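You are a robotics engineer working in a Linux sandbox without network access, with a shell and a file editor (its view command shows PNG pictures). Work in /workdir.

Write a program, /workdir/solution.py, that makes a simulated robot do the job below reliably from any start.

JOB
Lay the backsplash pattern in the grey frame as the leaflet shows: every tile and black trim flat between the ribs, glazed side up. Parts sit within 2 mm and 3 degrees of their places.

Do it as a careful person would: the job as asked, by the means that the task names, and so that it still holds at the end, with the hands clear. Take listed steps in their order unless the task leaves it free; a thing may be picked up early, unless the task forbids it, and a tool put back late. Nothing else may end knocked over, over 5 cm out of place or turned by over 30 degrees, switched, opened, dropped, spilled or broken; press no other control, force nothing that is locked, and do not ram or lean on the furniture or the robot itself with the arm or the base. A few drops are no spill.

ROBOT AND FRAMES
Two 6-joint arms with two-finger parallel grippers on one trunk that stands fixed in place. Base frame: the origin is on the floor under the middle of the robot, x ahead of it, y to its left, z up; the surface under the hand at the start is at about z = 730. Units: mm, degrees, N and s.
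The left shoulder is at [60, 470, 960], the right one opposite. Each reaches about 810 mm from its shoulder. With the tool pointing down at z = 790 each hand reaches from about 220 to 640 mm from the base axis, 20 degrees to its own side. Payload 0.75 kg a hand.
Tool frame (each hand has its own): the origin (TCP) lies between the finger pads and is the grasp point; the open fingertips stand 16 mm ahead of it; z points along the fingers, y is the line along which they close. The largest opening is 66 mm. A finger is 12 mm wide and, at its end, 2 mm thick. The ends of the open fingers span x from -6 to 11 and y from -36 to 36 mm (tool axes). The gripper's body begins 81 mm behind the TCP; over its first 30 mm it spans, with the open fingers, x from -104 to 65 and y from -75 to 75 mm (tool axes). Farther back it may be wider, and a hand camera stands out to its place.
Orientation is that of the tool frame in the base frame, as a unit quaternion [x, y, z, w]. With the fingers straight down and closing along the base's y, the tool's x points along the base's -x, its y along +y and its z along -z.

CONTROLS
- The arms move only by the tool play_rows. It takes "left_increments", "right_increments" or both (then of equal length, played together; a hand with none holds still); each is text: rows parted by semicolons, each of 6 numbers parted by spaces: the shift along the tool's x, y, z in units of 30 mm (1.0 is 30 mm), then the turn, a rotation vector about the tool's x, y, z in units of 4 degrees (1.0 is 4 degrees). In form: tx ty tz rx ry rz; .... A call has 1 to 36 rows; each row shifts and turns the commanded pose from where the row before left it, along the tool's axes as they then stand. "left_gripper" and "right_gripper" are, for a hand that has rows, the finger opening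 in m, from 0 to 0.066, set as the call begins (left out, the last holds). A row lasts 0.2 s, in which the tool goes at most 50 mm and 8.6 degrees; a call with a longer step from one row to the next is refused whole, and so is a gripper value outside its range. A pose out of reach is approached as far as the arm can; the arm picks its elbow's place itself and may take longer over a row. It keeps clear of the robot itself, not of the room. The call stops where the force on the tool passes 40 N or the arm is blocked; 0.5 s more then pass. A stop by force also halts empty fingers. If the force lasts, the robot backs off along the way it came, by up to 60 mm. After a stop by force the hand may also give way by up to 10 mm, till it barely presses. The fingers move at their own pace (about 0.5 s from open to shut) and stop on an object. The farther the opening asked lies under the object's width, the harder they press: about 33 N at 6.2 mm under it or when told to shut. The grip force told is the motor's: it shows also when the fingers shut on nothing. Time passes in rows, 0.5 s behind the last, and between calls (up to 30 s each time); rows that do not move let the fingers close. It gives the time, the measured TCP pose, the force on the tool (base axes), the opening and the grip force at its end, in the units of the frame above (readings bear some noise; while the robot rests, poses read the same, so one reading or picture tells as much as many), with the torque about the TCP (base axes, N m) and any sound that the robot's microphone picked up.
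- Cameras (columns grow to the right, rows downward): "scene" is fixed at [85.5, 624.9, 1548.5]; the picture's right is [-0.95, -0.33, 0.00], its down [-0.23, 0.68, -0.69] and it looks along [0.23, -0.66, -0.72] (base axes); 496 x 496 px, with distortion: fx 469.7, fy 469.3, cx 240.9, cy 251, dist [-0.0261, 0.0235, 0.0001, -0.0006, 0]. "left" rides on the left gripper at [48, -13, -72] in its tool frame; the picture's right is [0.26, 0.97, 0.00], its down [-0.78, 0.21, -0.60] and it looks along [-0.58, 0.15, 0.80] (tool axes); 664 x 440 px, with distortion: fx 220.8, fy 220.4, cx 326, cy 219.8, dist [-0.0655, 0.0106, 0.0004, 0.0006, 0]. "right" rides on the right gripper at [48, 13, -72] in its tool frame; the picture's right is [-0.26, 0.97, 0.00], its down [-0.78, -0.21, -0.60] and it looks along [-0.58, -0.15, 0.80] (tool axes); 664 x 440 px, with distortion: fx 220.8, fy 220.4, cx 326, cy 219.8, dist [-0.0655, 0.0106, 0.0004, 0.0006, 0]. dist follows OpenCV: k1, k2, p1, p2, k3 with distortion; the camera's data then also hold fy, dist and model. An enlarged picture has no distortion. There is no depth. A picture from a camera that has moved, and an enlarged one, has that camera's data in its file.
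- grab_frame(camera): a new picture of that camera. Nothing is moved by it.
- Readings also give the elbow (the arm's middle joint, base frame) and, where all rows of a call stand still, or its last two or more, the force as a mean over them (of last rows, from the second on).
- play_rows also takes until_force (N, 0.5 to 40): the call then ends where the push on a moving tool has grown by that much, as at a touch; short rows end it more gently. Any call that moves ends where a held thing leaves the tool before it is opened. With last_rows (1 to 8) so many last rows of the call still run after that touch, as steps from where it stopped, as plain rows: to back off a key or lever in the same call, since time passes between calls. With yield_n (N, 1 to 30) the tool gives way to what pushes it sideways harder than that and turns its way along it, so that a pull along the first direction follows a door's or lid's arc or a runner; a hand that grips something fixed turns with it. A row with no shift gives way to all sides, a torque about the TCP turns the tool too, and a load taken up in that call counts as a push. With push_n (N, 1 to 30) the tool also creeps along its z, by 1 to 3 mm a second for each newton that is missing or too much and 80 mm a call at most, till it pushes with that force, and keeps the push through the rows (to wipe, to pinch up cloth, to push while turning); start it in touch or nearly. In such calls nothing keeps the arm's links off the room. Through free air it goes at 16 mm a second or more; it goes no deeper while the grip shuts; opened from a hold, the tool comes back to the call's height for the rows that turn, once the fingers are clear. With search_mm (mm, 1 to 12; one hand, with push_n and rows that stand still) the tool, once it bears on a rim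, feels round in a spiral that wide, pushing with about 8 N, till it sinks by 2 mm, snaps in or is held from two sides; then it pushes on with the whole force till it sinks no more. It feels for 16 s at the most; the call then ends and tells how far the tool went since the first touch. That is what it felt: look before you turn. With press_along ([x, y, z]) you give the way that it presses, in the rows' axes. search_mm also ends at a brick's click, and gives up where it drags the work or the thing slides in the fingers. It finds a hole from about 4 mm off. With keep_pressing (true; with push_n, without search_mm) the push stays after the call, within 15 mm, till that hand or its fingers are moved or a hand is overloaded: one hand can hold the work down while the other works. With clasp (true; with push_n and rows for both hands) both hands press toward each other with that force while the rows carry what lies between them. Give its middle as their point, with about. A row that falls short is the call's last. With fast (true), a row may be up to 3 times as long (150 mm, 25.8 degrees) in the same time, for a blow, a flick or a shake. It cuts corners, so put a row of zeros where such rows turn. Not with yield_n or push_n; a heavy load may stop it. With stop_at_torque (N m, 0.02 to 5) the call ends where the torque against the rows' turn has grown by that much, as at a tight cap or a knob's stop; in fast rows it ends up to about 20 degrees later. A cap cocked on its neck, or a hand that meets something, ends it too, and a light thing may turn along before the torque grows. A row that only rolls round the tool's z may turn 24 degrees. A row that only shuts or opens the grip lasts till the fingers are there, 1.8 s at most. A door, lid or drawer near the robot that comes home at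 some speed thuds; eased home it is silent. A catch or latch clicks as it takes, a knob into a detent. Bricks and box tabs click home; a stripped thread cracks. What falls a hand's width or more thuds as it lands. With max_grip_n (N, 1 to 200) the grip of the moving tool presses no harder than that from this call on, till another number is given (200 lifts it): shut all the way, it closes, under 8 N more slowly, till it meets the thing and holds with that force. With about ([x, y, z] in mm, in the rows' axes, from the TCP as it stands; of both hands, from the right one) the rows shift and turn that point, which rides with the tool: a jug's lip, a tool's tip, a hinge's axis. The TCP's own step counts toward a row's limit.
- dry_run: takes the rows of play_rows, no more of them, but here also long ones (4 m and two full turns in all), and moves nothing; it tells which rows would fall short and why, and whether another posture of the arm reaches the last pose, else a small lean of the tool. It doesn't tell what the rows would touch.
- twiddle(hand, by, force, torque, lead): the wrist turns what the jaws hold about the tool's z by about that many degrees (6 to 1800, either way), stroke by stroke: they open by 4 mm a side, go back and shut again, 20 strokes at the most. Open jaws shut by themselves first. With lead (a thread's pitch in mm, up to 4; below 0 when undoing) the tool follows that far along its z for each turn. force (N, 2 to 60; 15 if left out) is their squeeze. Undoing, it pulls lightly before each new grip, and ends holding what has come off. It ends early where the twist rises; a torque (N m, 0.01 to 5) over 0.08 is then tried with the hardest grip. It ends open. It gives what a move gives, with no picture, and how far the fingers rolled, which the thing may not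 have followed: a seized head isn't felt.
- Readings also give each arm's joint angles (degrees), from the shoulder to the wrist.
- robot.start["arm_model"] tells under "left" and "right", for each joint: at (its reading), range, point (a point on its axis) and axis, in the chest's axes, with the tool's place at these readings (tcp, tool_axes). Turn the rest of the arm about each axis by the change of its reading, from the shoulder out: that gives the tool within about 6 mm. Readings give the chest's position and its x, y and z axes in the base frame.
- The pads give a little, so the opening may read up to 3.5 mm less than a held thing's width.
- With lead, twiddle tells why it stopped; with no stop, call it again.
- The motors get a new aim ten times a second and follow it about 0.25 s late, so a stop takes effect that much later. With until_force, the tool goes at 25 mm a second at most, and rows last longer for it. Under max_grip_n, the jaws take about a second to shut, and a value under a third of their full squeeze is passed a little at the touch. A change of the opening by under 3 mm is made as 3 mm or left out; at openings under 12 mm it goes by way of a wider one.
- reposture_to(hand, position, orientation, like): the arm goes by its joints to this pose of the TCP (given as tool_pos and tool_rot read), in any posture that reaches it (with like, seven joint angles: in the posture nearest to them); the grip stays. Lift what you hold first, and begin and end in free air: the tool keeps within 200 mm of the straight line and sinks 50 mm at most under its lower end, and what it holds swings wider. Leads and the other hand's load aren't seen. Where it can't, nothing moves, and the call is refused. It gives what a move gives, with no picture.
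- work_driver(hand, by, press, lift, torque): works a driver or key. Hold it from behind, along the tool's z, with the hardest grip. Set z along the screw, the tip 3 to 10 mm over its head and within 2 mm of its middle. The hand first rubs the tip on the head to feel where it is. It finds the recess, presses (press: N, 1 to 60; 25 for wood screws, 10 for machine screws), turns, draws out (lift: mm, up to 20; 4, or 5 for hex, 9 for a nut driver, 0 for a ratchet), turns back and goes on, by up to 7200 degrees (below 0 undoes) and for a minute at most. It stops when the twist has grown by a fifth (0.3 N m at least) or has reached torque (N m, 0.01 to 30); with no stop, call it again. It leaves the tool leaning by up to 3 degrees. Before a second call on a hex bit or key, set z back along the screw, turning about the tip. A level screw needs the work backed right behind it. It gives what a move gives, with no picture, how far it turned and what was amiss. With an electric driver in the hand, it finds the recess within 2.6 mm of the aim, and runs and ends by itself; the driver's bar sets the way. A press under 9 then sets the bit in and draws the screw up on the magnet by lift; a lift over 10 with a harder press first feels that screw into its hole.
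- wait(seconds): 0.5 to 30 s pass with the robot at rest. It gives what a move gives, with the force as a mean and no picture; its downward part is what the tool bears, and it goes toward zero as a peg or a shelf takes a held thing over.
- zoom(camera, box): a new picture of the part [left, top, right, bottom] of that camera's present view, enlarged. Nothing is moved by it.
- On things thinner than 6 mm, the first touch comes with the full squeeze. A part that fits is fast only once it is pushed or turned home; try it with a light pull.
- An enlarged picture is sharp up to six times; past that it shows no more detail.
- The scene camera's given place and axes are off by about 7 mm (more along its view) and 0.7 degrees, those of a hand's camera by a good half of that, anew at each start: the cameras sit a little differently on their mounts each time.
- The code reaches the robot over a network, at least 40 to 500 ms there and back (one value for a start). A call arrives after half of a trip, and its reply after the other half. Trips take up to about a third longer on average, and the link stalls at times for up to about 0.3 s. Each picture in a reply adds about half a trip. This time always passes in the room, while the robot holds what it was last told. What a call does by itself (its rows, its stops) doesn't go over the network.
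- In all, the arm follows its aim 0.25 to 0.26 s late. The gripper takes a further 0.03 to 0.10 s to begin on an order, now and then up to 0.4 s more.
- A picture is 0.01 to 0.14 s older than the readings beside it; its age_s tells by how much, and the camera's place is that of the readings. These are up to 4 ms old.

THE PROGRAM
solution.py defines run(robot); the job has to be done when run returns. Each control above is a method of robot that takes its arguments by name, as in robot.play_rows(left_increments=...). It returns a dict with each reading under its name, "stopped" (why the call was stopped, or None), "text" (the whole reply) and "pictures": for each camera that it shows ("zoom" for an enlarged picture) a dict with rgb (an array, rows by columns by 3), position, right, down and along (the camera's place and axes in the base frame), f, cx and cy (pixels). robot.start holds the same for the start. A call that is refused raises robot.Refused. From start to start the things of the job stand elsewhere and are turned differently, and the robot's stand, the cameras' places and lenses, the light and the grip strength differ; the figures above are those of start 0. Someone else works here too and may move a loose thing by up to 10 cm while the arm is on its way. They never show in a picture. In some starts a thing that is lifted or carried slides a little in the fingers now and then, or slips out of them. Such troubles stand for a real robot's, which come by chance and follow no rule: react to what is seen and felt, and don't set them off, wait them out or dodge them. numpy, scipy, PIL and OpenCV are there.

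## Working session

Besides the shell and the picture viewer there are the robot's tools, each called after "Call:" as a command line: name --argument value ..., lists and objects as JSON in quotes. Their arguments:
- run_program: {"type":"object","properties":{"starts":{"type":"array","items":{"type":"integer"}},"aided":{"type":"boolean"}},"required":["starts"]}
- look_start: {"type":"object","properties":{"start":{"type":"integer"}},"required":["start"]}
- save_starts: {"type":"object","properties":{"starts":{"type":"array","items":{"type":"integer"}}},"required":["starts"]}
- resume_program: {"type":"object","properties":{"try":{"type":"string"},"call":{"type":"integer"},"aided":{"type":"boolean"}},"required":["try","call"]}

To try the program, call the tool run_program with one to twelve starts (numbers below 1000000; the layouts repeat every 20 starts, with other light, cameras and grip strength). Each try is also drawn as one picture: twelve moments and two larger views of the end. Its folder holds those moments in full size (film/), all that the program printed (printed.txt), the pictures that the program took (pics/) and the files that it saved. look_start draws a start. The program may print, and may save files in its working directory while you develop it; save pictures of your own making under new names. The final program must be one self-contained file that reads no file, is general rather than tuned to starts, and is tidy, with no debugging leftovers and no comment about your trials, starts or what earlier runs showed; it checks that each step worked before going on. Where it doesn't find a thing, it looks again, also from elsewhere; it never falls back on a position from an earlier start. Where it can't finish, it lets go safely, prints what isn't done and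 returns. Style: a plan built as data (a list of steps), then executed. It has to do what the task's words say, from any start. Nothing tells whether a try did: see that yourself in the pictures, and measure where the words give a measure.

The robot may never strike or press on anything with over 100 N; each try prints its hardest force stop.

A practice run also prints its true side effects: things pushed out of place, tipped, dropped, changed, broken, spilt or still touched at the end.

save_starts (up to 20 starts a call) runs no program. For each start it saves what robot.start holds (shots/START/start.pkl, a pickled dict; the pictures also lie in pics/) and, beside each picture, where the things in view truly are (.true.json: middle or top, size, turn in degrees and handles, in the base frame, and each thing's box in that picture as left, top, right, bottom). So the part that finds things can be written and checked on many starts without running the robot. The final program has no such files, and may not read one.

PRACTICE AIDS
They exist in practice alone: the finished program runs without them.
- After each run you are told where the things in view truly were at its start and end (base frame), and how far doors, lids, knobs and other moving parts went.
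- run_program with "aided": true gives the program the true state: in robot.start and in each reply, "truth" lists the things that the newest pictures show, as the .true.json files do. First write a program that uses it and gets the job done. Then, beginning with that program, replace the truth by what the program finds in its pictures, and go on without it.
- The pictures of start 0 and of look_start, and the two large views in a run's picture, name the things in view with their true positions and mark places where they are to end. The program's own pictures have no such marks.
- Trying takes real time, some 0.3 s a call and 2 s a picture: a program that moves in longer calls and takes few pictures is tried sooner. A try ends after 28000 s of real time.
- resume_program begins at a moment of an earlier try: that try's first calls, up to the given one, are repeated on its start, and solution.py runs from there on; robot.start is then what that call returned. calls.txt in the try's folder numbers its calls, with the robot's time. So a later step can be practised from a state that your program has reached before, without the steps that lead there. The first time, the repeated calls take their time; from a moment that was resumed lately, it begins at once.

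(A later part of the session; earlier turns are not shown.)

```bash
cd /workdir/dev; cat src/60_cell.py src/80_run.py
```

```text
# ---------------------------------------------------------------- looking

FLOOR_SPOTS = box_corners(np.arange(-1.5, 2) * GRID, np.arange(-2.5, 3) * GRID, (0,))
# The views for the calibration: the arm, the point of the frame, the distance and the hand's yaw. The first comes
# again at the end, which shows whether the frame has stayed where it was.
CALIBRATION_VIEWS = [(side, (x, y * sign, 0), distance, yaw * sign) for side, sign in SIDES.items()
                     for x, y, distance, yaw in ((-40, 40, 200, -10), (-20, 70, 170, -70), (-60, 20, 150, 10))]
CALIBRATION_VIEWS += CALIBRATION_VIEWS[:1]
# Where the cameras look for loose parts, from the frame's middle: first the likely spots, then the whole board.
LIKELY_SPOTS = [(-110, 340), (-60, 250), (30, 330), (-170, -40), (-110, -340), (-60, -230), (10, -360)]
BOARD_SPOTS = list(itertools.product((-180, -60, 60), range(-420, 421, 105)))
# How far a seated part's corners may seem to be from their places: along, across and in height. A close look tells
# the height well, and what lies flat on the floor there is within the play of the ribs.
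AT_A_GLANCE, SEATED_TILE, SEATED_TRIM = (PLAY + 0.9, PLAY + 0.9, 2.4), (4.0, 4.0, 2.4), (10.0, 4.0, 2.8)


def seat_tolerance(part):
    return SEATED_TRIM if part.is_trim else SEATED_TILE


class Failure(Exception):
    """A step that did not work."""


class Cell:
    """The robot, and what it knows about the frame and the parts."""

    def __init__(self, robot):
        self.robot = robot
        self.arms = {side: Arm(robot, side) for side in SIDES}
        self.calibration = Calibration(self.arms)
        self.parts = []
        self.board = None

    @property
    def frame(self):
        return self.calibration.frame

    @property
    def laid(self):
        return [part for part in self.parts if part.place]

    @property
    def missing(self):
        return Counter(place.kind for place in PLACES) - Counter(part.kind for part in self.parts)

    def others(self, part):
        return [other for other in self.parts if other is not part]

    def look(self, arm, tag=""):
        view = View(arm, self.robot.grab_frame(camera=arm.side)["pictures"][arm.side])
        snap(self, arm, tag)  # DEV
        return view

    def travel(self, arm, goal, **options):
        stopped = arm.travel(goal, **options)
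        if stopped:
            raise Failure(f"the {arm.side} arm stopped on its way: {stopped}")

    def use(self, side):
        """This arm, with the other one out of its way. If that one is stopped, it tries again from higher up."""
        for other in self.arms.values():
            spot = parking(other.side)
            if other.side != side and norm((other.pose - spot)[:3, 3]) > 30 and other.travel(spot):
                self.travel(other, spot)
        return self.arms[side]

    def look_at(self, target, distance, yaws=(0,), side=None, slant=0):
        """A picture of this point, by the given or else the nearer arm; None if neither can get a view of it."""
        for arm in sorted(self.arms.values(), key=lambda arm: (arm.side != side, norm(target - shoulder(arm.side)))):
            pose = viewpoint(arm, target, distance, yaws, slant)
            if pose is not None and not self.use(arm.side).travel(pose, opening=FULL_OPENING):
                return self.look(arm, "at")
        return None

    def see_frame(self, view, doubt=0.0):
        """The frame's pose in this picture, which also corrects the calibration. None if the frame is not where
        it is expected, or not within about doubt of there."""
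        if view is None:
            return None
        pose, prior = self.calibration.expect(view)
        fit = fit_frame(view, pose, prior + spread(doubt, doubt, 0, 0, 0, doubt / 5), self.parts)
        say("frame", view.arm.side, fit.agreeing, fit.visible, "moved", twist(inv(pose) @ fit.pose))  # DEV
        surprise = np.abs(twist(inv(pose) @ fit.pose)[[0, 1, 5]])
        excess = (surprise - 3 * np.sqrt(np.diag(prior)[[0, 1, 5]])).max()
        if fit.support < 0.65 or fit.agreeing < 60 or not doubt and excess > (3 if norm(pose[:3, 3]) < 330 else 0):
            return None
        if excess > 0:
            self.calibration.loosen(norm(surprise[:2]), surprise[2])
        self.calibration.update(view, fit)
        for part in self.laid:
            part.pose = self.frame @ part.seat
        return inv(view.from_base) @ fit.pose

    def find_frame(self):
        """Searches for the frame from high above, in case it has been moved."""
        for spot in ((-20, 0, 0), (-20, 90, 0), (-20, -90, 0), (-100, 0, 0)):
            if self.see_frame(self.look_at(apply(self.frame, spot), 300), doubt=50) is not None:
                return
        raise Failure("the frame is not to be found")

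    def measure(self, view, frame, part, doubt):
        """Corrects a part's pose by a picture, against the frame's pose in it if that is known. Returns the doubt
        that is left, or None if the picture does not show the part."""
        correction = np.eye(4) if frame is None else frame @ inv(self.frame)
        fit = view and locate(view, part, doubt, self.others(part), view.from_base @ correction)
        if fit is None:
            return None
        view_error = spread(0.4, 0.4, 0.3, 0.1, 0.1, 0.1) * (1 if frame is not None else 16)
        return inv(inv(doubt) + fit.information / 4) + view_error

    def inspect(self, part, doubt, side=None, slants=(15, 50)):
        """Measures a part from close by, from above and aslant. Returns the doubt that is left."""
        left = None
        for slant in slants:
            view = self.look_at(part.pose[:3, 3], 120 + 0.22 * part.size[0], part.view_yaws, side, slant)
            now = self.measure(view, self.see_frame(view), part, doubt if left is None else left)
            left = left if now is None else now
        if left is None:
            raise Failure("the part is not where it should be")
        return left

    def confirm_seat(self, part, place, doubt, tolerance):
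        """Whether the part, as measured, lies flat in its place. If so, it counts as laid."""
        seat = part.nearest_turn(self.frame @ place.pose)
        say("SEAT", place.name, np.abs(part.offsets_from(seat)).max(0), twist(inv(seat) @ part.pose), np.sqrt(np.diag(doubt)), truth(self, part, place.pose))  # DEV
        if part.fallen or np.any(np.abs(part.offsets_from(seat)) > tolerance):
            return False
        error = twist(inv(seat) @ part.pose)
        x, y, *_, yaw = error - doubt[:, 2:5] @ np.linalg.solve(doubt[2:5, 2:5], error[2:5])
        part.pose = seat @ motion(*np.clip((x, y), -PLAY, PLAY), rz=yaw)
        part.place, part.seat = place, inv(self.frame) @ part.pose
        return True

    def check_seat(self, part, place, view=None, side=None, along=0.0):
        """Looks whether a part lies flat in its place; if it does not, the part's pose is known afterwards.
        A tile may be cleared by a picture at hand, the more readily if it has been seen flat there before. The part
        may be off by about so much along its length."""
        doubt = spread(3 + along, 3, 2.5, 0.1, 0.9, 1.2) if part.is_trim else spread(2 + along, 2, 2, 3, 3, 2)
        glance = spread(1.5, 1.5, 0.5, 0.5, 0.4, 2) if part.place else doubt
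        part.place = None
        frame, expected = self.see_frame(view), part.pose
        left = None if frame is None else self.measure(view, frame, part, glance)
        if left is not None and max(left[0, 0], left[1, 1]) < 2.5 and self.confirm_seat(part, place, left, AT_A_GLANCE):
            return True
        part.pose = expected
        left = self.inspect(part, doubt, side)
        return self.confirm_seat(part, place, left, seat_tolerance(part))

    def is_filled(self, place):
        """Whether a part is laid in this place. One that has slipped out of the fingers straight into it counts."""
        for part in self.parts:
            if part.kind == place.kind and not part.place:
                if np.all(np.abs(part.offsets_from(self.frame @ place.pose)) <= seat_tolerance(part)):
                    with suppress(Failure):
                        self.check_seat(part, place)
        return any(part.place == place for part in self.parts)

    def calibrate_by(self, side, spot, distance, yaw):
        view = self.look_at(apply(self.frame, spot), distance, (yaw,), side)
        seen = self.see_frame(view) is not None
        if seen and view.arm.grey is None:
            floor = view.project(apply(view.from_base @ self.frame, FLOOR_SPOTS))
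            view.arm.grey = np.median(view.at(view.rgb, floor[~view.at(view.covered(), floor)]), 0)
        return seen

    def calibrate(self):
        """Finds the frame, and from its ribs how the arms and their cameras truly stand."""
        views = [View(arm, self.robot.start["pictures"][side]) for side, arm in self.arms.items()]
        for view in views:
            view.arm.mount_error = twist(camera_mount(view.arm.side) @ locate_fingers(view).pose)
        seen = inv(views[0].from_base) @ fit_frame(views[0], *self.calibration.expect(views[0]), []).pose
        self.calibration.frame_state[:2] = seen[:2, 3]
        self.calibration.doubt_all(20)
        for arm in self.arms.values():
            arm.reposture(parking(arm.side))
        for _ in range(4):
            if all(self.calibrate_by(*view) for view in CALIBRATION_VIEWS):
                return self.locate_board(views[0])
            self.calibration.doubt_all(20)
            self.find_frame()
        raise Failure("the views of the frame do not agree")

    def locate_board(self, first_view):
        """The board lies round the spot where the frame stood in the first picture; it may have been moved since."""
        fits = [fit_frame(first_view, first_view.from_base @ self.frame, spread(shift, shift, 2, 1, 1, shift / 6), [])
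                for shift in (8, 50)]
        stood = inv(first_view.from_base) @ max(fits, key=lambda fit: fit.support).pose
        self.board = motion(*stood[:2, 3], FLOOR_Z)
        say("board", self.board[:2, 3], "frame", self.frame[:2, 3], [round(fit.support, 2) for fit in fits])  # DEV

    def discover(self, view, stray):
        """Takes note of those missing parts that lie in this picture. What does not stand on the bare board, or has
        strayed, is looked at closely."""
        for fallen, shape, colour in itertools.product((0, 1), SIZES, GLAZES):
            blank = Part(colour, shape, None, fallen, stray)
            wanted = blank.kind in self.missing and (blank.is_trim or not fallen)
            for part in guesses(view, blank, self.frame, self.board, self.parts) if wanted else ():
                if part.kind not in self.missing:
                    break
                doubt = bed(part, self.frame, self.parts)
                fit = locate(view, part, doubt, self.parts, view.from_base)
                if fit and is_new(view, part, fit, self.frame, self.parts):
                    part.stray = bool(stray or fallen or part.pose[2, 3] > BOARD_Z + part.size[2] + 3)
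                    with suppress(Failure):
                        if part.stray:
                            self.inspect(part, doubt)
                        say("   found", part.colour, part.shape, part.fallen, twist(part.pose))  # DEV
                        self.parts.append(part)

    def survey(self, lost=None):
        """Looks over the board until every part is accounted for, first of all where this one was lost."""
        spots = [apply(self.frame, (*spot, 0)) for spot in LIKELY_SPOTS + BOARD_SPOTS]
        looks = []
        if lost:
            near = np.array([*lost.pose[:2, 3], FLOOR_Z])
            spots.sort(key=lambda spot: norm(spot - near))
            looks = [(near, distance, lost.view_yaws, None, slant) for distance, slant in ((240, 0), (300, 20))]
        for look in looks + [(spot, 330, yaws) for yaws in ((0,), (90, -90)) for spot in spots]:
            view = self.missing and self.look_at(*look)
            if view:
                self.discover(view, stray=bool(lost or self.laid))
        say("survey missing", dict(self.missing), len(self.parts))  # DEV

    def look_for(self, *parts):
        """Forgets where these parts were, and finds the frame and all that is missing anew."""
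        self.parts = [part for part in self.parts if part not in parts]
        self.find_frame()
        self.survey(*parts[-1:])


# ---------------------------------------------------------------- the plan

def fill(cell, place):
    """Brings a part to this place, and starts afresh from whatever goes wrong on the way."""
    failures, trouble = Counter(), "it does not lie flat"
    while not cell.is_filled(place):
        failures["rounds"] += 1
        if failures["rounds"] > 16:
            raise Failure(trouble)
        step = Planner(list(cell.arms.values()), cell.frame, cell.board, cell.parts, failures).next_step(place)
        if step is None:
            failures["plan"] += 1
            if failures["plan"] > 2:
                raise Failure(f"no part for the {place.name} is within reach")
            cell.look_for(*(part for part in cell.parts if part.kind == place.kind and not part.place))
            continue
        g = step.grip; say("STEP", place.name, step.action, step.arm.side, f"{g.lean}/{g.roll}/{g.offset}/{g.depth}", "call", cell.robot.n, (step.target.toward, step.target.roll, round(heading(step.target.seat)), step.target.slack[0]) if step.action == "lay" else step.target if step.action == "shove" else "")  # DEV
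        hand = Hand(cell, step, place, failures)
        try:
            hand.work()
        except (Failure, cell.robot.Refused) as failure:
            trouble = str(failure)
            print(f"{place.name}: {trouble}")
            hand.let_go()
            cell.look_for(step.part)


def fill_outward(cell, places):
    """Fills a row from the robot's midline outward, so that the places hardest to reach have no neighbours yet."""
    for place in sorted(places, key=lambda place: abs((cell.frame @ place.pose)[1, 3])):
        fill(cell, place)


def check_pattern(cell):
    """Looks at every laid part once more, and lays again any that is out of its place."""
    for place in PLACES:
        part = next(part for part in cell.parts if part.place == place)
        try:
            if cell.check_seat(part, place, None if part.is_trim else cell.look_at(part.pose[:3, 3], 140)):
                continue
        except Failure:
            cell.look_for(part)
        fill(cell, place)


PLAN = [("find the frame", Cell.calibrate, ()),
        ("find the parts", Cell.survey, ()),
        ("lay the far row of tiles", fill_outward, (LEAFLET[0],)),
        *((f"lay the {place.name}", fill, (place,)) for place in itertools.chain(*LEAFLET[1:])),
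        ("check the pattern", check_pattern, ())]


def run(robot):
    cell = Cell(robot)
    for number, (name, action, arguments) in enumerate(PLAN):
        try:
            action(cell, *arguments)
            checkpoint(cell, number)  # DEV
        except (Failure, robot.Refused) as failure:
            print(f"Could not {name}: {failure}. Not done: {', '.join(step[0] for step in PLAN[number:])}.")
            break
    for arm in cell.arms.values():
        arm.travel(parking(arm.side))
```

```bash
cd /workdir/dev; cat src/70_hand.py; cat dbg.py; cat e30.py
```

```text
# ---------------------------------------------------------------- handling

class Hand:
    """An arm at work on one step toward filling a place."""

    def __init__(self, cell, step, place, failures):
        self.cell, self.step, self.part, self.place, self.failures = cell, step, step.part, place, failures
        self.arm = cell.use(step.arm.side)
        self.frame, self.origin, self.in_tool = cell.frame, None, None

    def work(self):
        part = self.part
        if not part.stray and (part.is_trim or self.step.action == "shove"):
            self.cell.inspect(part, spread(10, 8, 1, 0.1, 0.1, 3), self.arm.side, slants=(0,))
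        part.pose = part.pose @ motion(rz=self.step.turn)
        part.fallen *= -1 if self.step.turn == 180 else 1
        getattr(self, self.step.action)()

    @property
    def holds(self):
        return abs(self.arm.opening - (self.part.size[1] - 1)) < 2.5 + abs(self.step.grip.roll) / 8

    def tool_for(self, pose):
        return pose @ inv(self.in_tool)

    def grasp(self, height=0.0):
        return self.part.pose @ motion(z=height) @ self.step.grip.tool

    def follow(self):
        if self.in_tool is not None:
            self.part.pose = self.arm.pose @ self.in_tool

    def move(self, *waypoints, **options):
        stopped = self.arm.move(*waypoints, **options)
        self.follow()
        if stopped:
            raise Failure(f"the {self.arm.side} arm stopped: {stopped}")

    def carry(self, goal):
        """Carries the part just above all that lies on the board, and short of the leaflet."""
        tops = [apply(other.pose, other.corners())[:, 2].max() for other in self.cell.others(self.part)]
        load = np.vstack([apply(self.in_tool, self.part.corners()), HAND_UNDERSIDE])
        farthest = max(self.cell.board[0, 3], self.cell.frame[0, 3]) + BOARD_AHEAD
        try:
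            self.cell.travel(self.arm, goal, height=max(tops) + CARRY_CLEARANCE, load=load, farthest=farthest)
        finally:
            self.follow()

    def fit(self, view, pose, doubt):
        """The pose in the camera of the part, which lies in the hand's shadow."""
        if self.part.colour == "white":
            view = view.brightened(apply(pose, self.part.grid(-8)))
        return fit_part(view, self.part, pose, doubt, self.cell.others(self.part))

    def approach(self):
        """Comes down toward the part, measuring it on the way. A trim is too narrow to show how far away it is, so
        the frame beside it is measured too."""
        cell, part = self.cell, self.part
        cell.travel(self.arm, self.grasp(PICK_HOVER), opening=max(self.step.grip.opening, part.size[1] + 8))
        for height, shift in ((PICK_HOVER, 8), (12, 3)):
            if height < PICK_HOVER:
                self.move(self.grasp(height))
            view = cell.look(self.arm, "pick")
            if part.is_trim or part.stray:
                cell.see_frame(view)
            tip = 0.7 + part.stray
            doubt = spread(3, shift, 0.6, 0.1, 0.15, 2) if part.is_trim else spread(shift, shift, 3, tip, tip, 3)
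            fit = self.fit(view, view.from_base @ part.pose, doubt)
            say("part", fit.agreeing, fit.visible, "moved", twist(inv(view.from_base @ part.pose) @ fit.pose), fit.information[0, 0].round())  # DEV
            if fit.support > 0.55 and fit.agreeing >= 20:
                part.pose = inv(view.from_base) @ fit.pose
            elif height == PICK_HOVER or fit.visible > 40:
                raise Failure("the part is no longer where it was seen")

    def come_down(self):
        self.part.stray = True
        self.arm.settle(self.grasp(), (2.5, 1.2, 2.0))
        say("grasp miss", twist(inv(self.grasp()) @ self.arm.pose))  # DEV
        if not self.arm.is_at(self.grasp(), (5.0, 2.5, 4.0)):
            self.failures[self.arm.side, self.step.grip] += 1
            raise Failure("the fingers did not come down beside the part")

    def take_hold(self):
        """Notes how the part sits between the shut fingers, whose pads line it up."""
        held = inv(self.arm.pose) @ self.part.pose
        self.in_tool = motion(held[0, 3], 0, held[2, 3], ry=np.degrees(np.arctan2(-held[0, 2], -held[2, 2]))) @ DOWN

    def pick(self):
        arm = self.arm
        self.approach()
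        self.come_down()
        arm.grip(0)
        if not self.holds:
            self.failures[arm.side, self.step.grip] += 1
            raise Failure("the fingers did not get hold of the part")
        self.take_hold()
        self.origin = arm.pose
        self.move(raised(arm.pose, 25))
        self.see_held(self.cell.look(arm, "lifted"), spread(2, 0.7, 1.2, 1, 1.2, 1))

    def see_held(self, view, doubt):
        """Corrects how the part sits between the fingers. A tile has slid farther than the doubt allows only if that
        fits the picture clearly better."""
        pose = view.from_tool @ self.in_tool
        fit = self.fit(view, pose, spread(1, 0.7, 0.3, 0.7, 0.7, 0.7) if self.part.is_trim else doubt)
        if fit.support < 0.88 and not self.part.is_trim:
            slid = self.fit(view, pose, spread(2, 0.7, 4, 1, 4, 1))
            fit = slid if slid.agreeing > fit.agreeing + 0.12 * slid.visible else fit
        say("held", fit.agreeing, fit.visible, "moved", twist(inv(view.from_tool @ self.in_tool) @ fit.pose), self.arm.opening)  # DEV
        if fit.support > 0.5:
            self.in_tool = inv(view.from_tool) @ fit.pose
        self.follow()

    def look(self, tag="", at_part=True):
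        """Measures the frame, and the held part in the same picture; false if the frame does not show in it."""
        if not self.holds:
            raise Failure("the part has left the fingers")
        view = self.cell.look(self.arm, tag)
        if at_part:
            self.see_held(view, spread(0.5, 0.4, 0.5, 0.4, 0.8, 0.4))
        frame = self.cell.see_frame(view)
        self.frame = self.cell.frame if frame is None else frame
        self.follow()
        return frame is not None

    def release(self):
        self.arm.grip(self.part.size[1] + (10 if self.part.is_trim else 8))
        self.in_tool = None
        self.arm.move(raised(self.arm.pose, 35), step=12, learn=0)

    def let_go(self):
        """After a failure: puts back what is still held, and comes clear."""
        if self.in_tool is not None and self.holds:
            with suppress(Failure):
                self.carry(raised(self.origin, LAY_HOVER))
                self.move(self.origin, step=6, learn=0)
        if self.in_tool is None:
            self.arm.move(raised(self.arm.pose, 3), learn=0)
        self.release()

    def set_down(self, pose):
        """Lowers the held part until it stands at this pose, and lets go."""
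        self.carry(raised(self.tool_for(pose), LAY_HOVER))
        self.look("rest")
        self.arm.settle(raised(self.tool_for(pose), 6), (3.0, 2.0, 1.5), tries=2)
        self.move(raised(self.tool_for(pose), -1.5), learn=0, step=3)
        self.release()
        self.part.pose = pose

    def put_down(self):
        self.pick()
        self.set_down(self.step.target)

    def clear_away(self):
        rest, hemmed_in = self.step.target
        self.pick()
        self.set_down(rest)
        self.cell.look_for(hemmed_in)

    def stand_up(self):
        """Holds a fallen trim out to the other hand, which takes it by its sides and puts it down upright."""
        cell, part, giver, (meeting, step) = self.cell, self.part, self.arm, self.step.target
        taker = step.arm
        self.pick()
        self.carry(shifted(giver.pose, MEETING + (40, 130 * SIDES[giver.side], -25) - giver.pose[:3, 3]))
        self.carry(self.tool_for(meeting))
        self.look("meeting")
        upright = part.pose @ by_glaze(part.fallen) @ motion(rz=step.turn)
        cell.travel(taker, upright @ step.grip.tool @ motion(z=-45), opening=40)
        cell.see_frame(cell.look(taker, "taker"))
        taker.move(upright @ step.grip.tool, step=8)
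        say("taker miss", twist(inv(upright @ step.grip.tool) @ taker.pose), taker.adrift); cell.look(taker, "taking")  # DEV
        taker.grip(0)
        say("taker", taker.opening, giver.opening)  # DEV
        if abs(taker.opening - step.part.size[1]) > 3:
            taker.back_off()
            cell.use(giver.side)
            raise Failure("the other hand did not get hold of the trim")
        self.arm, self.step, part.pose, part.fallen = taker, step, upright, 0
        self.take_hold()
        self.origin = self.tool_for(step.target)
        giver.back_off()
        cell.use(taker.side)
        self.look("taken")
        self.set_down(step.target)

    def shove(self):
        """Pushes the part along with the fingertips, and looks where it has got to."""
        cell, arm, part, distance = self.cell, self.arm, self.part, self.step.target
        ahead = part.pose[:3, 0] * np.sign(distance)
        self.failures["shove"] += 1
        cell.travel(arm, self.grasp(PICK_HOVER), opening=self.step.grip.opening)
        cell.see_frame(cell.look(arm, "shove"))
        self.come_down()
        end = shifted(self.grasp(), ahead * (abs(distance) + RUN_UP))
        self.move(shifted(end, -ahead * min(abs(distance), 12)), step=5, learn=0)
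        self.move(end, step=2, learn=0)
        say("shoved", twist(inv(end) @ arm.pose)[:3], arm.lead)  # DEV
        self.move(shifted(arm.pose, -4 * ahead), shifted(arm.pose, (0, 0, 35) - 8 * ahead), step=8, learn=0)
        part.pose = shifted(part.pose, ahead * abs(distance)) @ motion(rz=-self.step.turn)
        seat = part.nearest_turn(cell.frame @ self.place.pose)
        if norm((part.pose - seat)[:3, 3]) < 12:
            part.pose = seat
            cell.check_seat(part, self.place, side=arm.side, along=abs(distance) / 6)
        else:
            cell.inspect(part, spread(10, 10, 3, 0.1 if part.is_trim else 4, 2, 8), arm.side)

    def tool_at(self, gap):
        return self.tool_for(self.frame @ self.step.target.pose(self.part, gap))

    def gap(self):
        """How far the part is from home in its corner of the ribs: along, across and above."""
        entry = self.step.target
        corner = entry.corner(self.part)
        edge = np.array([corner, corner * (-1, 1, 1)])
        gaps = (apply(inv(self.frame @ entry.seat) @ self.part.pose, edge) - edge) * (*-entry.toward, 1)
        if self.part.is_trim:
            return gaps.mean(0) - (0, 0, self.part.size[0] / 2 * np.radians(entry.pitch))
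        return np.array([gaps[0, 0], gaps[:, 1].max(), gaps[:, 2].min()])

    def land(self):
        """Lowers the part beside its corner of the ribs."""
        slack = self.step.target.slack
        self.arm.settle(self.tool_at((*slack, 9)), (1.5, 2.0, 0.8), tries=3)
        self.follow()
        say("gap above", self.gap())  # DEV
        self.move(self.tool_at((*slack, 0.5)), step=4, learn=0)
        self.look("landed", at_part=not self.part.is_trim)
        say("gap landed", self.gap(), twist(inv(self.frame @ self.step.target.pose(self.part, (0, 0, 0))) @ self.part.pose)[3:], self.arm.lead)  # DEV

    def insert_tile(self):
        """Lands a tile and slides it home in small steps, barely touching. True once a picture shows it there."""
        self.land()
        home, urge = np.array([0.5, 0.5, 2.2]), np.zeros(3)
        for _ in range(10):
            gap = self.gap()
            if gap[:2].min() < -3:
                return False
            if np.all(gap < home):
                self.look("seated")
                say("gap seated", self.gap())  # DEV
                if np.all(self.gap() < home + 0.3) and self.gap()[:2].min() > -3:
                    return True
                continue
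            apart = gap > home
            aim = np.where(apart, np.maximum(gap - 3, -0.7) - urge, np.clip(gap, -1.3, 0) - 0.2)
            aim[2] = min(0.8 - urge[2], max(gap[2], -1) + 0.5)
            if gap[2] > 4 and urge[2] < 2:
                aim[:2] = np.clip(gap[:2], 1.2, self.step.target.slack)
            self.move(self.tool_at(aim), step=3, learn=0)
            stuck = apart & (self.gap() > gap - 0.4)
            urge = np.where(stuck, np.minimum(urge + 0.8, 3.2), urge * apart / 2)
            home += 0.15 * stuck
            say("gap", self.gap(), "aimed", aim, twist(inv(self.frame @ self.step.target.pose(self.part, gap)) @ self.part.pose)[3:], self.arm.lead)  # DEV
        return False

    def insert_trim(self):
        """Lands a trim and draws it across, against the inner rib. True if it has sunk in there."""
        along = self.step.target.slack[0]
        self.move(self.tool_at((*self.step.target.slack, LAY_HOVER + 14)))
        self.land()
        for across, height in ((-3, -1), (-4.5, -2), (-6, -2)):
            self.move(self.tool_at((along, 2, height)), self.tool_at((along, across, height)), step=1.5, learn=0)
            say("gap across", self.gap(), twist(inv(self.frame @ self.step.target.seat) @ self.part.pose), self.arm.lead)  # DEV
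            home = -2.5 < self.gap()[1] < 2.2 and self.gap()[2] < 2.2
            if home:
                break
        self.arm.relax()
        return home

    def lookout(self):
        """The tool's pose above the place. A trim is held farther in, where it stands out against the tiles."""
        along, across = self.step.target.slack
        if not self.part.is_trim:
            return self.tool_at((along, across, LAY_HOVER))
        poses = [self.tool_at((along, inward, LAY_HOVER + 18)) for inward in (-40, -25, 0)]
        usable = (pose for pose in poses if self.arm.reaches(pose, 1) and clear_of_trunk(self.arm, pose, 14))
        return next(usable, poses[-1])

    def lay(self):
        """Puts the part into its place, lets go and looks how it lies."""
        cell, part, entry = self.cell, self.part, self.step.target
        self.pick()
        for attempt in range(2):
            if part.is_trim or not attempt:
                self.carry(self.lookout())
                if not self.look("hover"):
                    raise Failure("the frame is no longer where it was seen")
            if self.insert_trim() if part.is_trim else self.insert_tile():
                break
        self.release()
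        self.failures[self.arm.side, entry.direction] += 1
        self.failures["shove"] = 0
        if part.is_trim:
            part.pose = cell.frame @ replace(entry, roll=0).pose(part, (entry.slack[0], 0, 0))
            cell.check_seat(part, self.place, side=self.arm.side, along=4)
        else:
            part.pose = cell.frame @ entry.seat
            cell.check_seat(part, self.place, cell.look(self.arm, "laid"), self.arm.side)

# ---- development harness (not part of the final program)
import pickle as _pk, time as _tm, traceback as _tb, copy as _cp
np.set_printoptions(precision=2,suppress=True,linewidth=200)
import builtins as _b, re as _re
_F=[]
def print(*a):
    if not _F: _F.append(open('dbg.txt','w',buffering=1))
    _F[0].write(_re.sub(r'np.float\d+','',' '.join(map(str,a)))+'\n')
class Logged:
    drop=None
    def __init__(s,robot,n0=0):
        s._r=robot;s.start=robot.start;s.Refused=robot.Refused;s.log=[('start',{},s._strip(robot.start),0)];s.n=n0;s.last=robot.start
    def _strip(s,r):
        r=dict(r)
        if r.get('pictures'): r['pictures']={k:{a:b for a,b in p.items() if a!='rgb'} for k,p in r['pictures'].items()}
        return r
    def __getattr__(s,name):
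        if name.startswith('_'): raise AttributeError(name)
        def f(**kw):
            if name=='play_rows' and s.drop:
                (side,frac,op),s.drop=s.drop,None;key=side+'_increments';rows=kw[key].split(';');k=int(frac*(len(rows)-2))+1
                if len(rows)>2:
                    r=f(**{**kw,key:';'.join(rows[:k])})
                    if r['stopped']: return r
                    r=dict(f(**{key:';'.join(rows[k:k+2]),side+'_gripper':min(op,66)/1000}));r['stopped']='INJECTED drop';return r
            t=_tm.time();s.n+=1;r=getattr(s._r,name)(**kw);s.log.append((name,dict(kw),s._strip(r),_tm.time()-t))
            if 'left_tool_pos' in r: s.last=r
            if r.get('stopped'): print('   [stopped]',r['stopped'])
            return r
        return f
    def __reduce__(s): return (dict,())
NOTES=[]
def note(robot,tag,**kw): NOTES.append(dict(n=robot.n,tag=tag,**_cp.deepcopy(kw)))
main=run
def run(robot):
    r=Logged(robot);t=_tm.time()
    try: main(r)
    except Exception: print(_tb.format_exc())
    _b.print('calls',r.n,'s',round(_tm.time()-t));print('calls',r.n,'real s',round(_tm.time()-t),'robot s',r.last['time_s'])
    _pk.dump((r.log,NOTES),open('log.pkl','wb'))
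def say(*a): print('  ',*a)
def snap(cell,arm,tag):
    note(cell.robot,tag,side=arm.side,off=arm.offsets,me=arm.mount_error,grey=arm.grey,frame=cell.frame,cov=cell.calibration.covariance,
         parts=[(p.colour,p.shape,p.pose,p.place and p.place.name,p.seat,p.fallen,p.stray) for p in cell.parts])
def truth(cell,part,cellpose):
    t=next((l[2]['truth'] for l in cell.robot.log[::-1] if l[2].get('truth')),None)
    if not t or part.is_trim: return ''
    f=[x for l in cell.robot.log for x in l[2].get('truth') or [] if 'frame' in x['name']][-1]
    F=motion(*f['centre'][:2],754,rz=wrap(f['yaw']+90,180));C=F@cellpose
    c=[x for x in t if 'tile' in x['name']]
    if not c: return 'no truth'
    x=min(c,key=lambda x:norm(np.subtract(x['centre'][:2],C[:2,3])))
    return f"TRUE {apply(inv(C),x['centre'])+(0,0,6)} yaw {wrap(x['yaw']-heading(C),90):.0f} tilt {x['tilt']} frame {f['centre'][:2]} {f['yaw']}"
def checkpoint(cell,name):
    _pk.dump(dict(n=cell.robot.n,arms={h:{k:v for k,v in a.__dict__.items() if k!='robot'} for h,a in cell.arms.items()},fs=cell.calibration.frame_state,cov=cell.calibration.covariance,
      parts=[(p.colour,p.shape,p.pose,p.place and p.place.name,p.seat,p.fallen,p.stray) for p in cell.parts]),open(f'cp_{name}.pkl','wb'));print('checkpoint',name,'call',cell.robot.n)
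def restore(robot,path):
    d=_pk.load(open(path,'rb'));robot.start=_pk.load(open('/workdir/shots/0/start.pkl','rb'));c=Cell(robot);pl={p.name:p for p in itertools.chain(*LEAFLET)}
    for h,a in d['arms'].items(): c.arms[h].__dict__.update(a)
    c.calibration.frame_state=d['fs'];c.calibration.covariance=d['cov'];c.parts=[Part(a,b,p,*r,place=pl.get(n),seat=s) for a,b,p,n,s,*r in d['parts']];c.board=motion(*c.frame[:3,3])
    for a in c.arms.values():
        a.adrift=True
    return c
def restore_note(robot,folder,n):
    """state as at the picture of call n of that try (resume from that call)"""
    log,notes=_pk.load(open(f'/workdir/runs/{folder}/log.pkl','rb'));robot.n=n;at=[l[2] for l in log[:n+1+len(log)-1-notes[-1]['n'] if 0 else n+1] if 'left_tool_pos' in l[2]][-1]
    robot.start=dict(_pk.load(open('/workdir/shots/0/start.pkl','rb')),**{k:v for k,v in at.items() if k!='pictures'});c=Cell(robot);pl={p.name:p for p in PLACES};robot.last=robot.start
    for h,a in c.arms.items():
        nt=[x for x in notes if x['side']==h and x['n']<=n][-1];a.offsets=nt['off'].copy();a.mount_error=nt['me'].copy();a.grey=nt['grey'];a.adrift=True
    nt=[x for x in notes if x['n']<=n][-1];c.calibration.frame_state=np.r_[nt['frame'][:3,3],heading(nt['frame'])];c.calibration.covariance=nt['cov']
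    nt2=[x for x in notes if x['n']>n][0]
    c.parts=[Part(a,b,p,*r,place=pl.get(m),seat=s) for a,b,p,m,s,*r in nt2['parts']];c.board=motion(*c.frame[:3,3])
    return c
def where(arm,tag): print('      ',tag,'tip',apply(arm.pose,TIP),'tilt %.1f'%tilt(arm.pose),'lead',arm.lead,'F',arm.robot.last[arm.side+'_ft_force'],arm.opening)
def scene_zoom(robot,p,half=24):
    c=_pk.load(open('/workdir/shots/3/start.pkl','rb'))['pictures']['scene'];d=np.asarray(p)-c['position'];x,y,z=(d@np.array(c[k]) for k in('right','down','along'))
    u,v=x/z*c['f']+c['cx'],y/z*c['f']+c['cy'];robot.zoom(camera='scene',box=[int(u-half),int(v-half),int(u+half),int(v+half)])

_carry=Hand.carry;DROPPED=set();RNG=[];P_TILE,P_TRIM=0.1,0.75
def carry(self,goal):
    if not RNG: RNG.append(np.random.default_rng(int(self.cell.robot.start['pictures']['left']['rgb'].sum())))
    if self.place.name not in DROPPED and RNG[0].random()<(P_TRIM if self.part.is_trim else P_TILE):
        DROPPED.add(self.place.name);self.cell.robot.drop=(self.arm.side,RNG[0].random(),self.part.size[1]+14)
    _carry(self,goal)
Hand.carry=carry
def main(robot):
    cell=Cell(robot);bad=0
    for number,(name,action,arguments) in enumerate(PLAN):
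        try:
            action(cell,*arguments);checkpoint(cell,number)
        except (Failure,robot.Refused) as f:
            print('Could not',name,f);bad+=1
            break
        except StopIteration: break
    for arm in cell.arms.values(): arm.travel(parking(arm.side))
```

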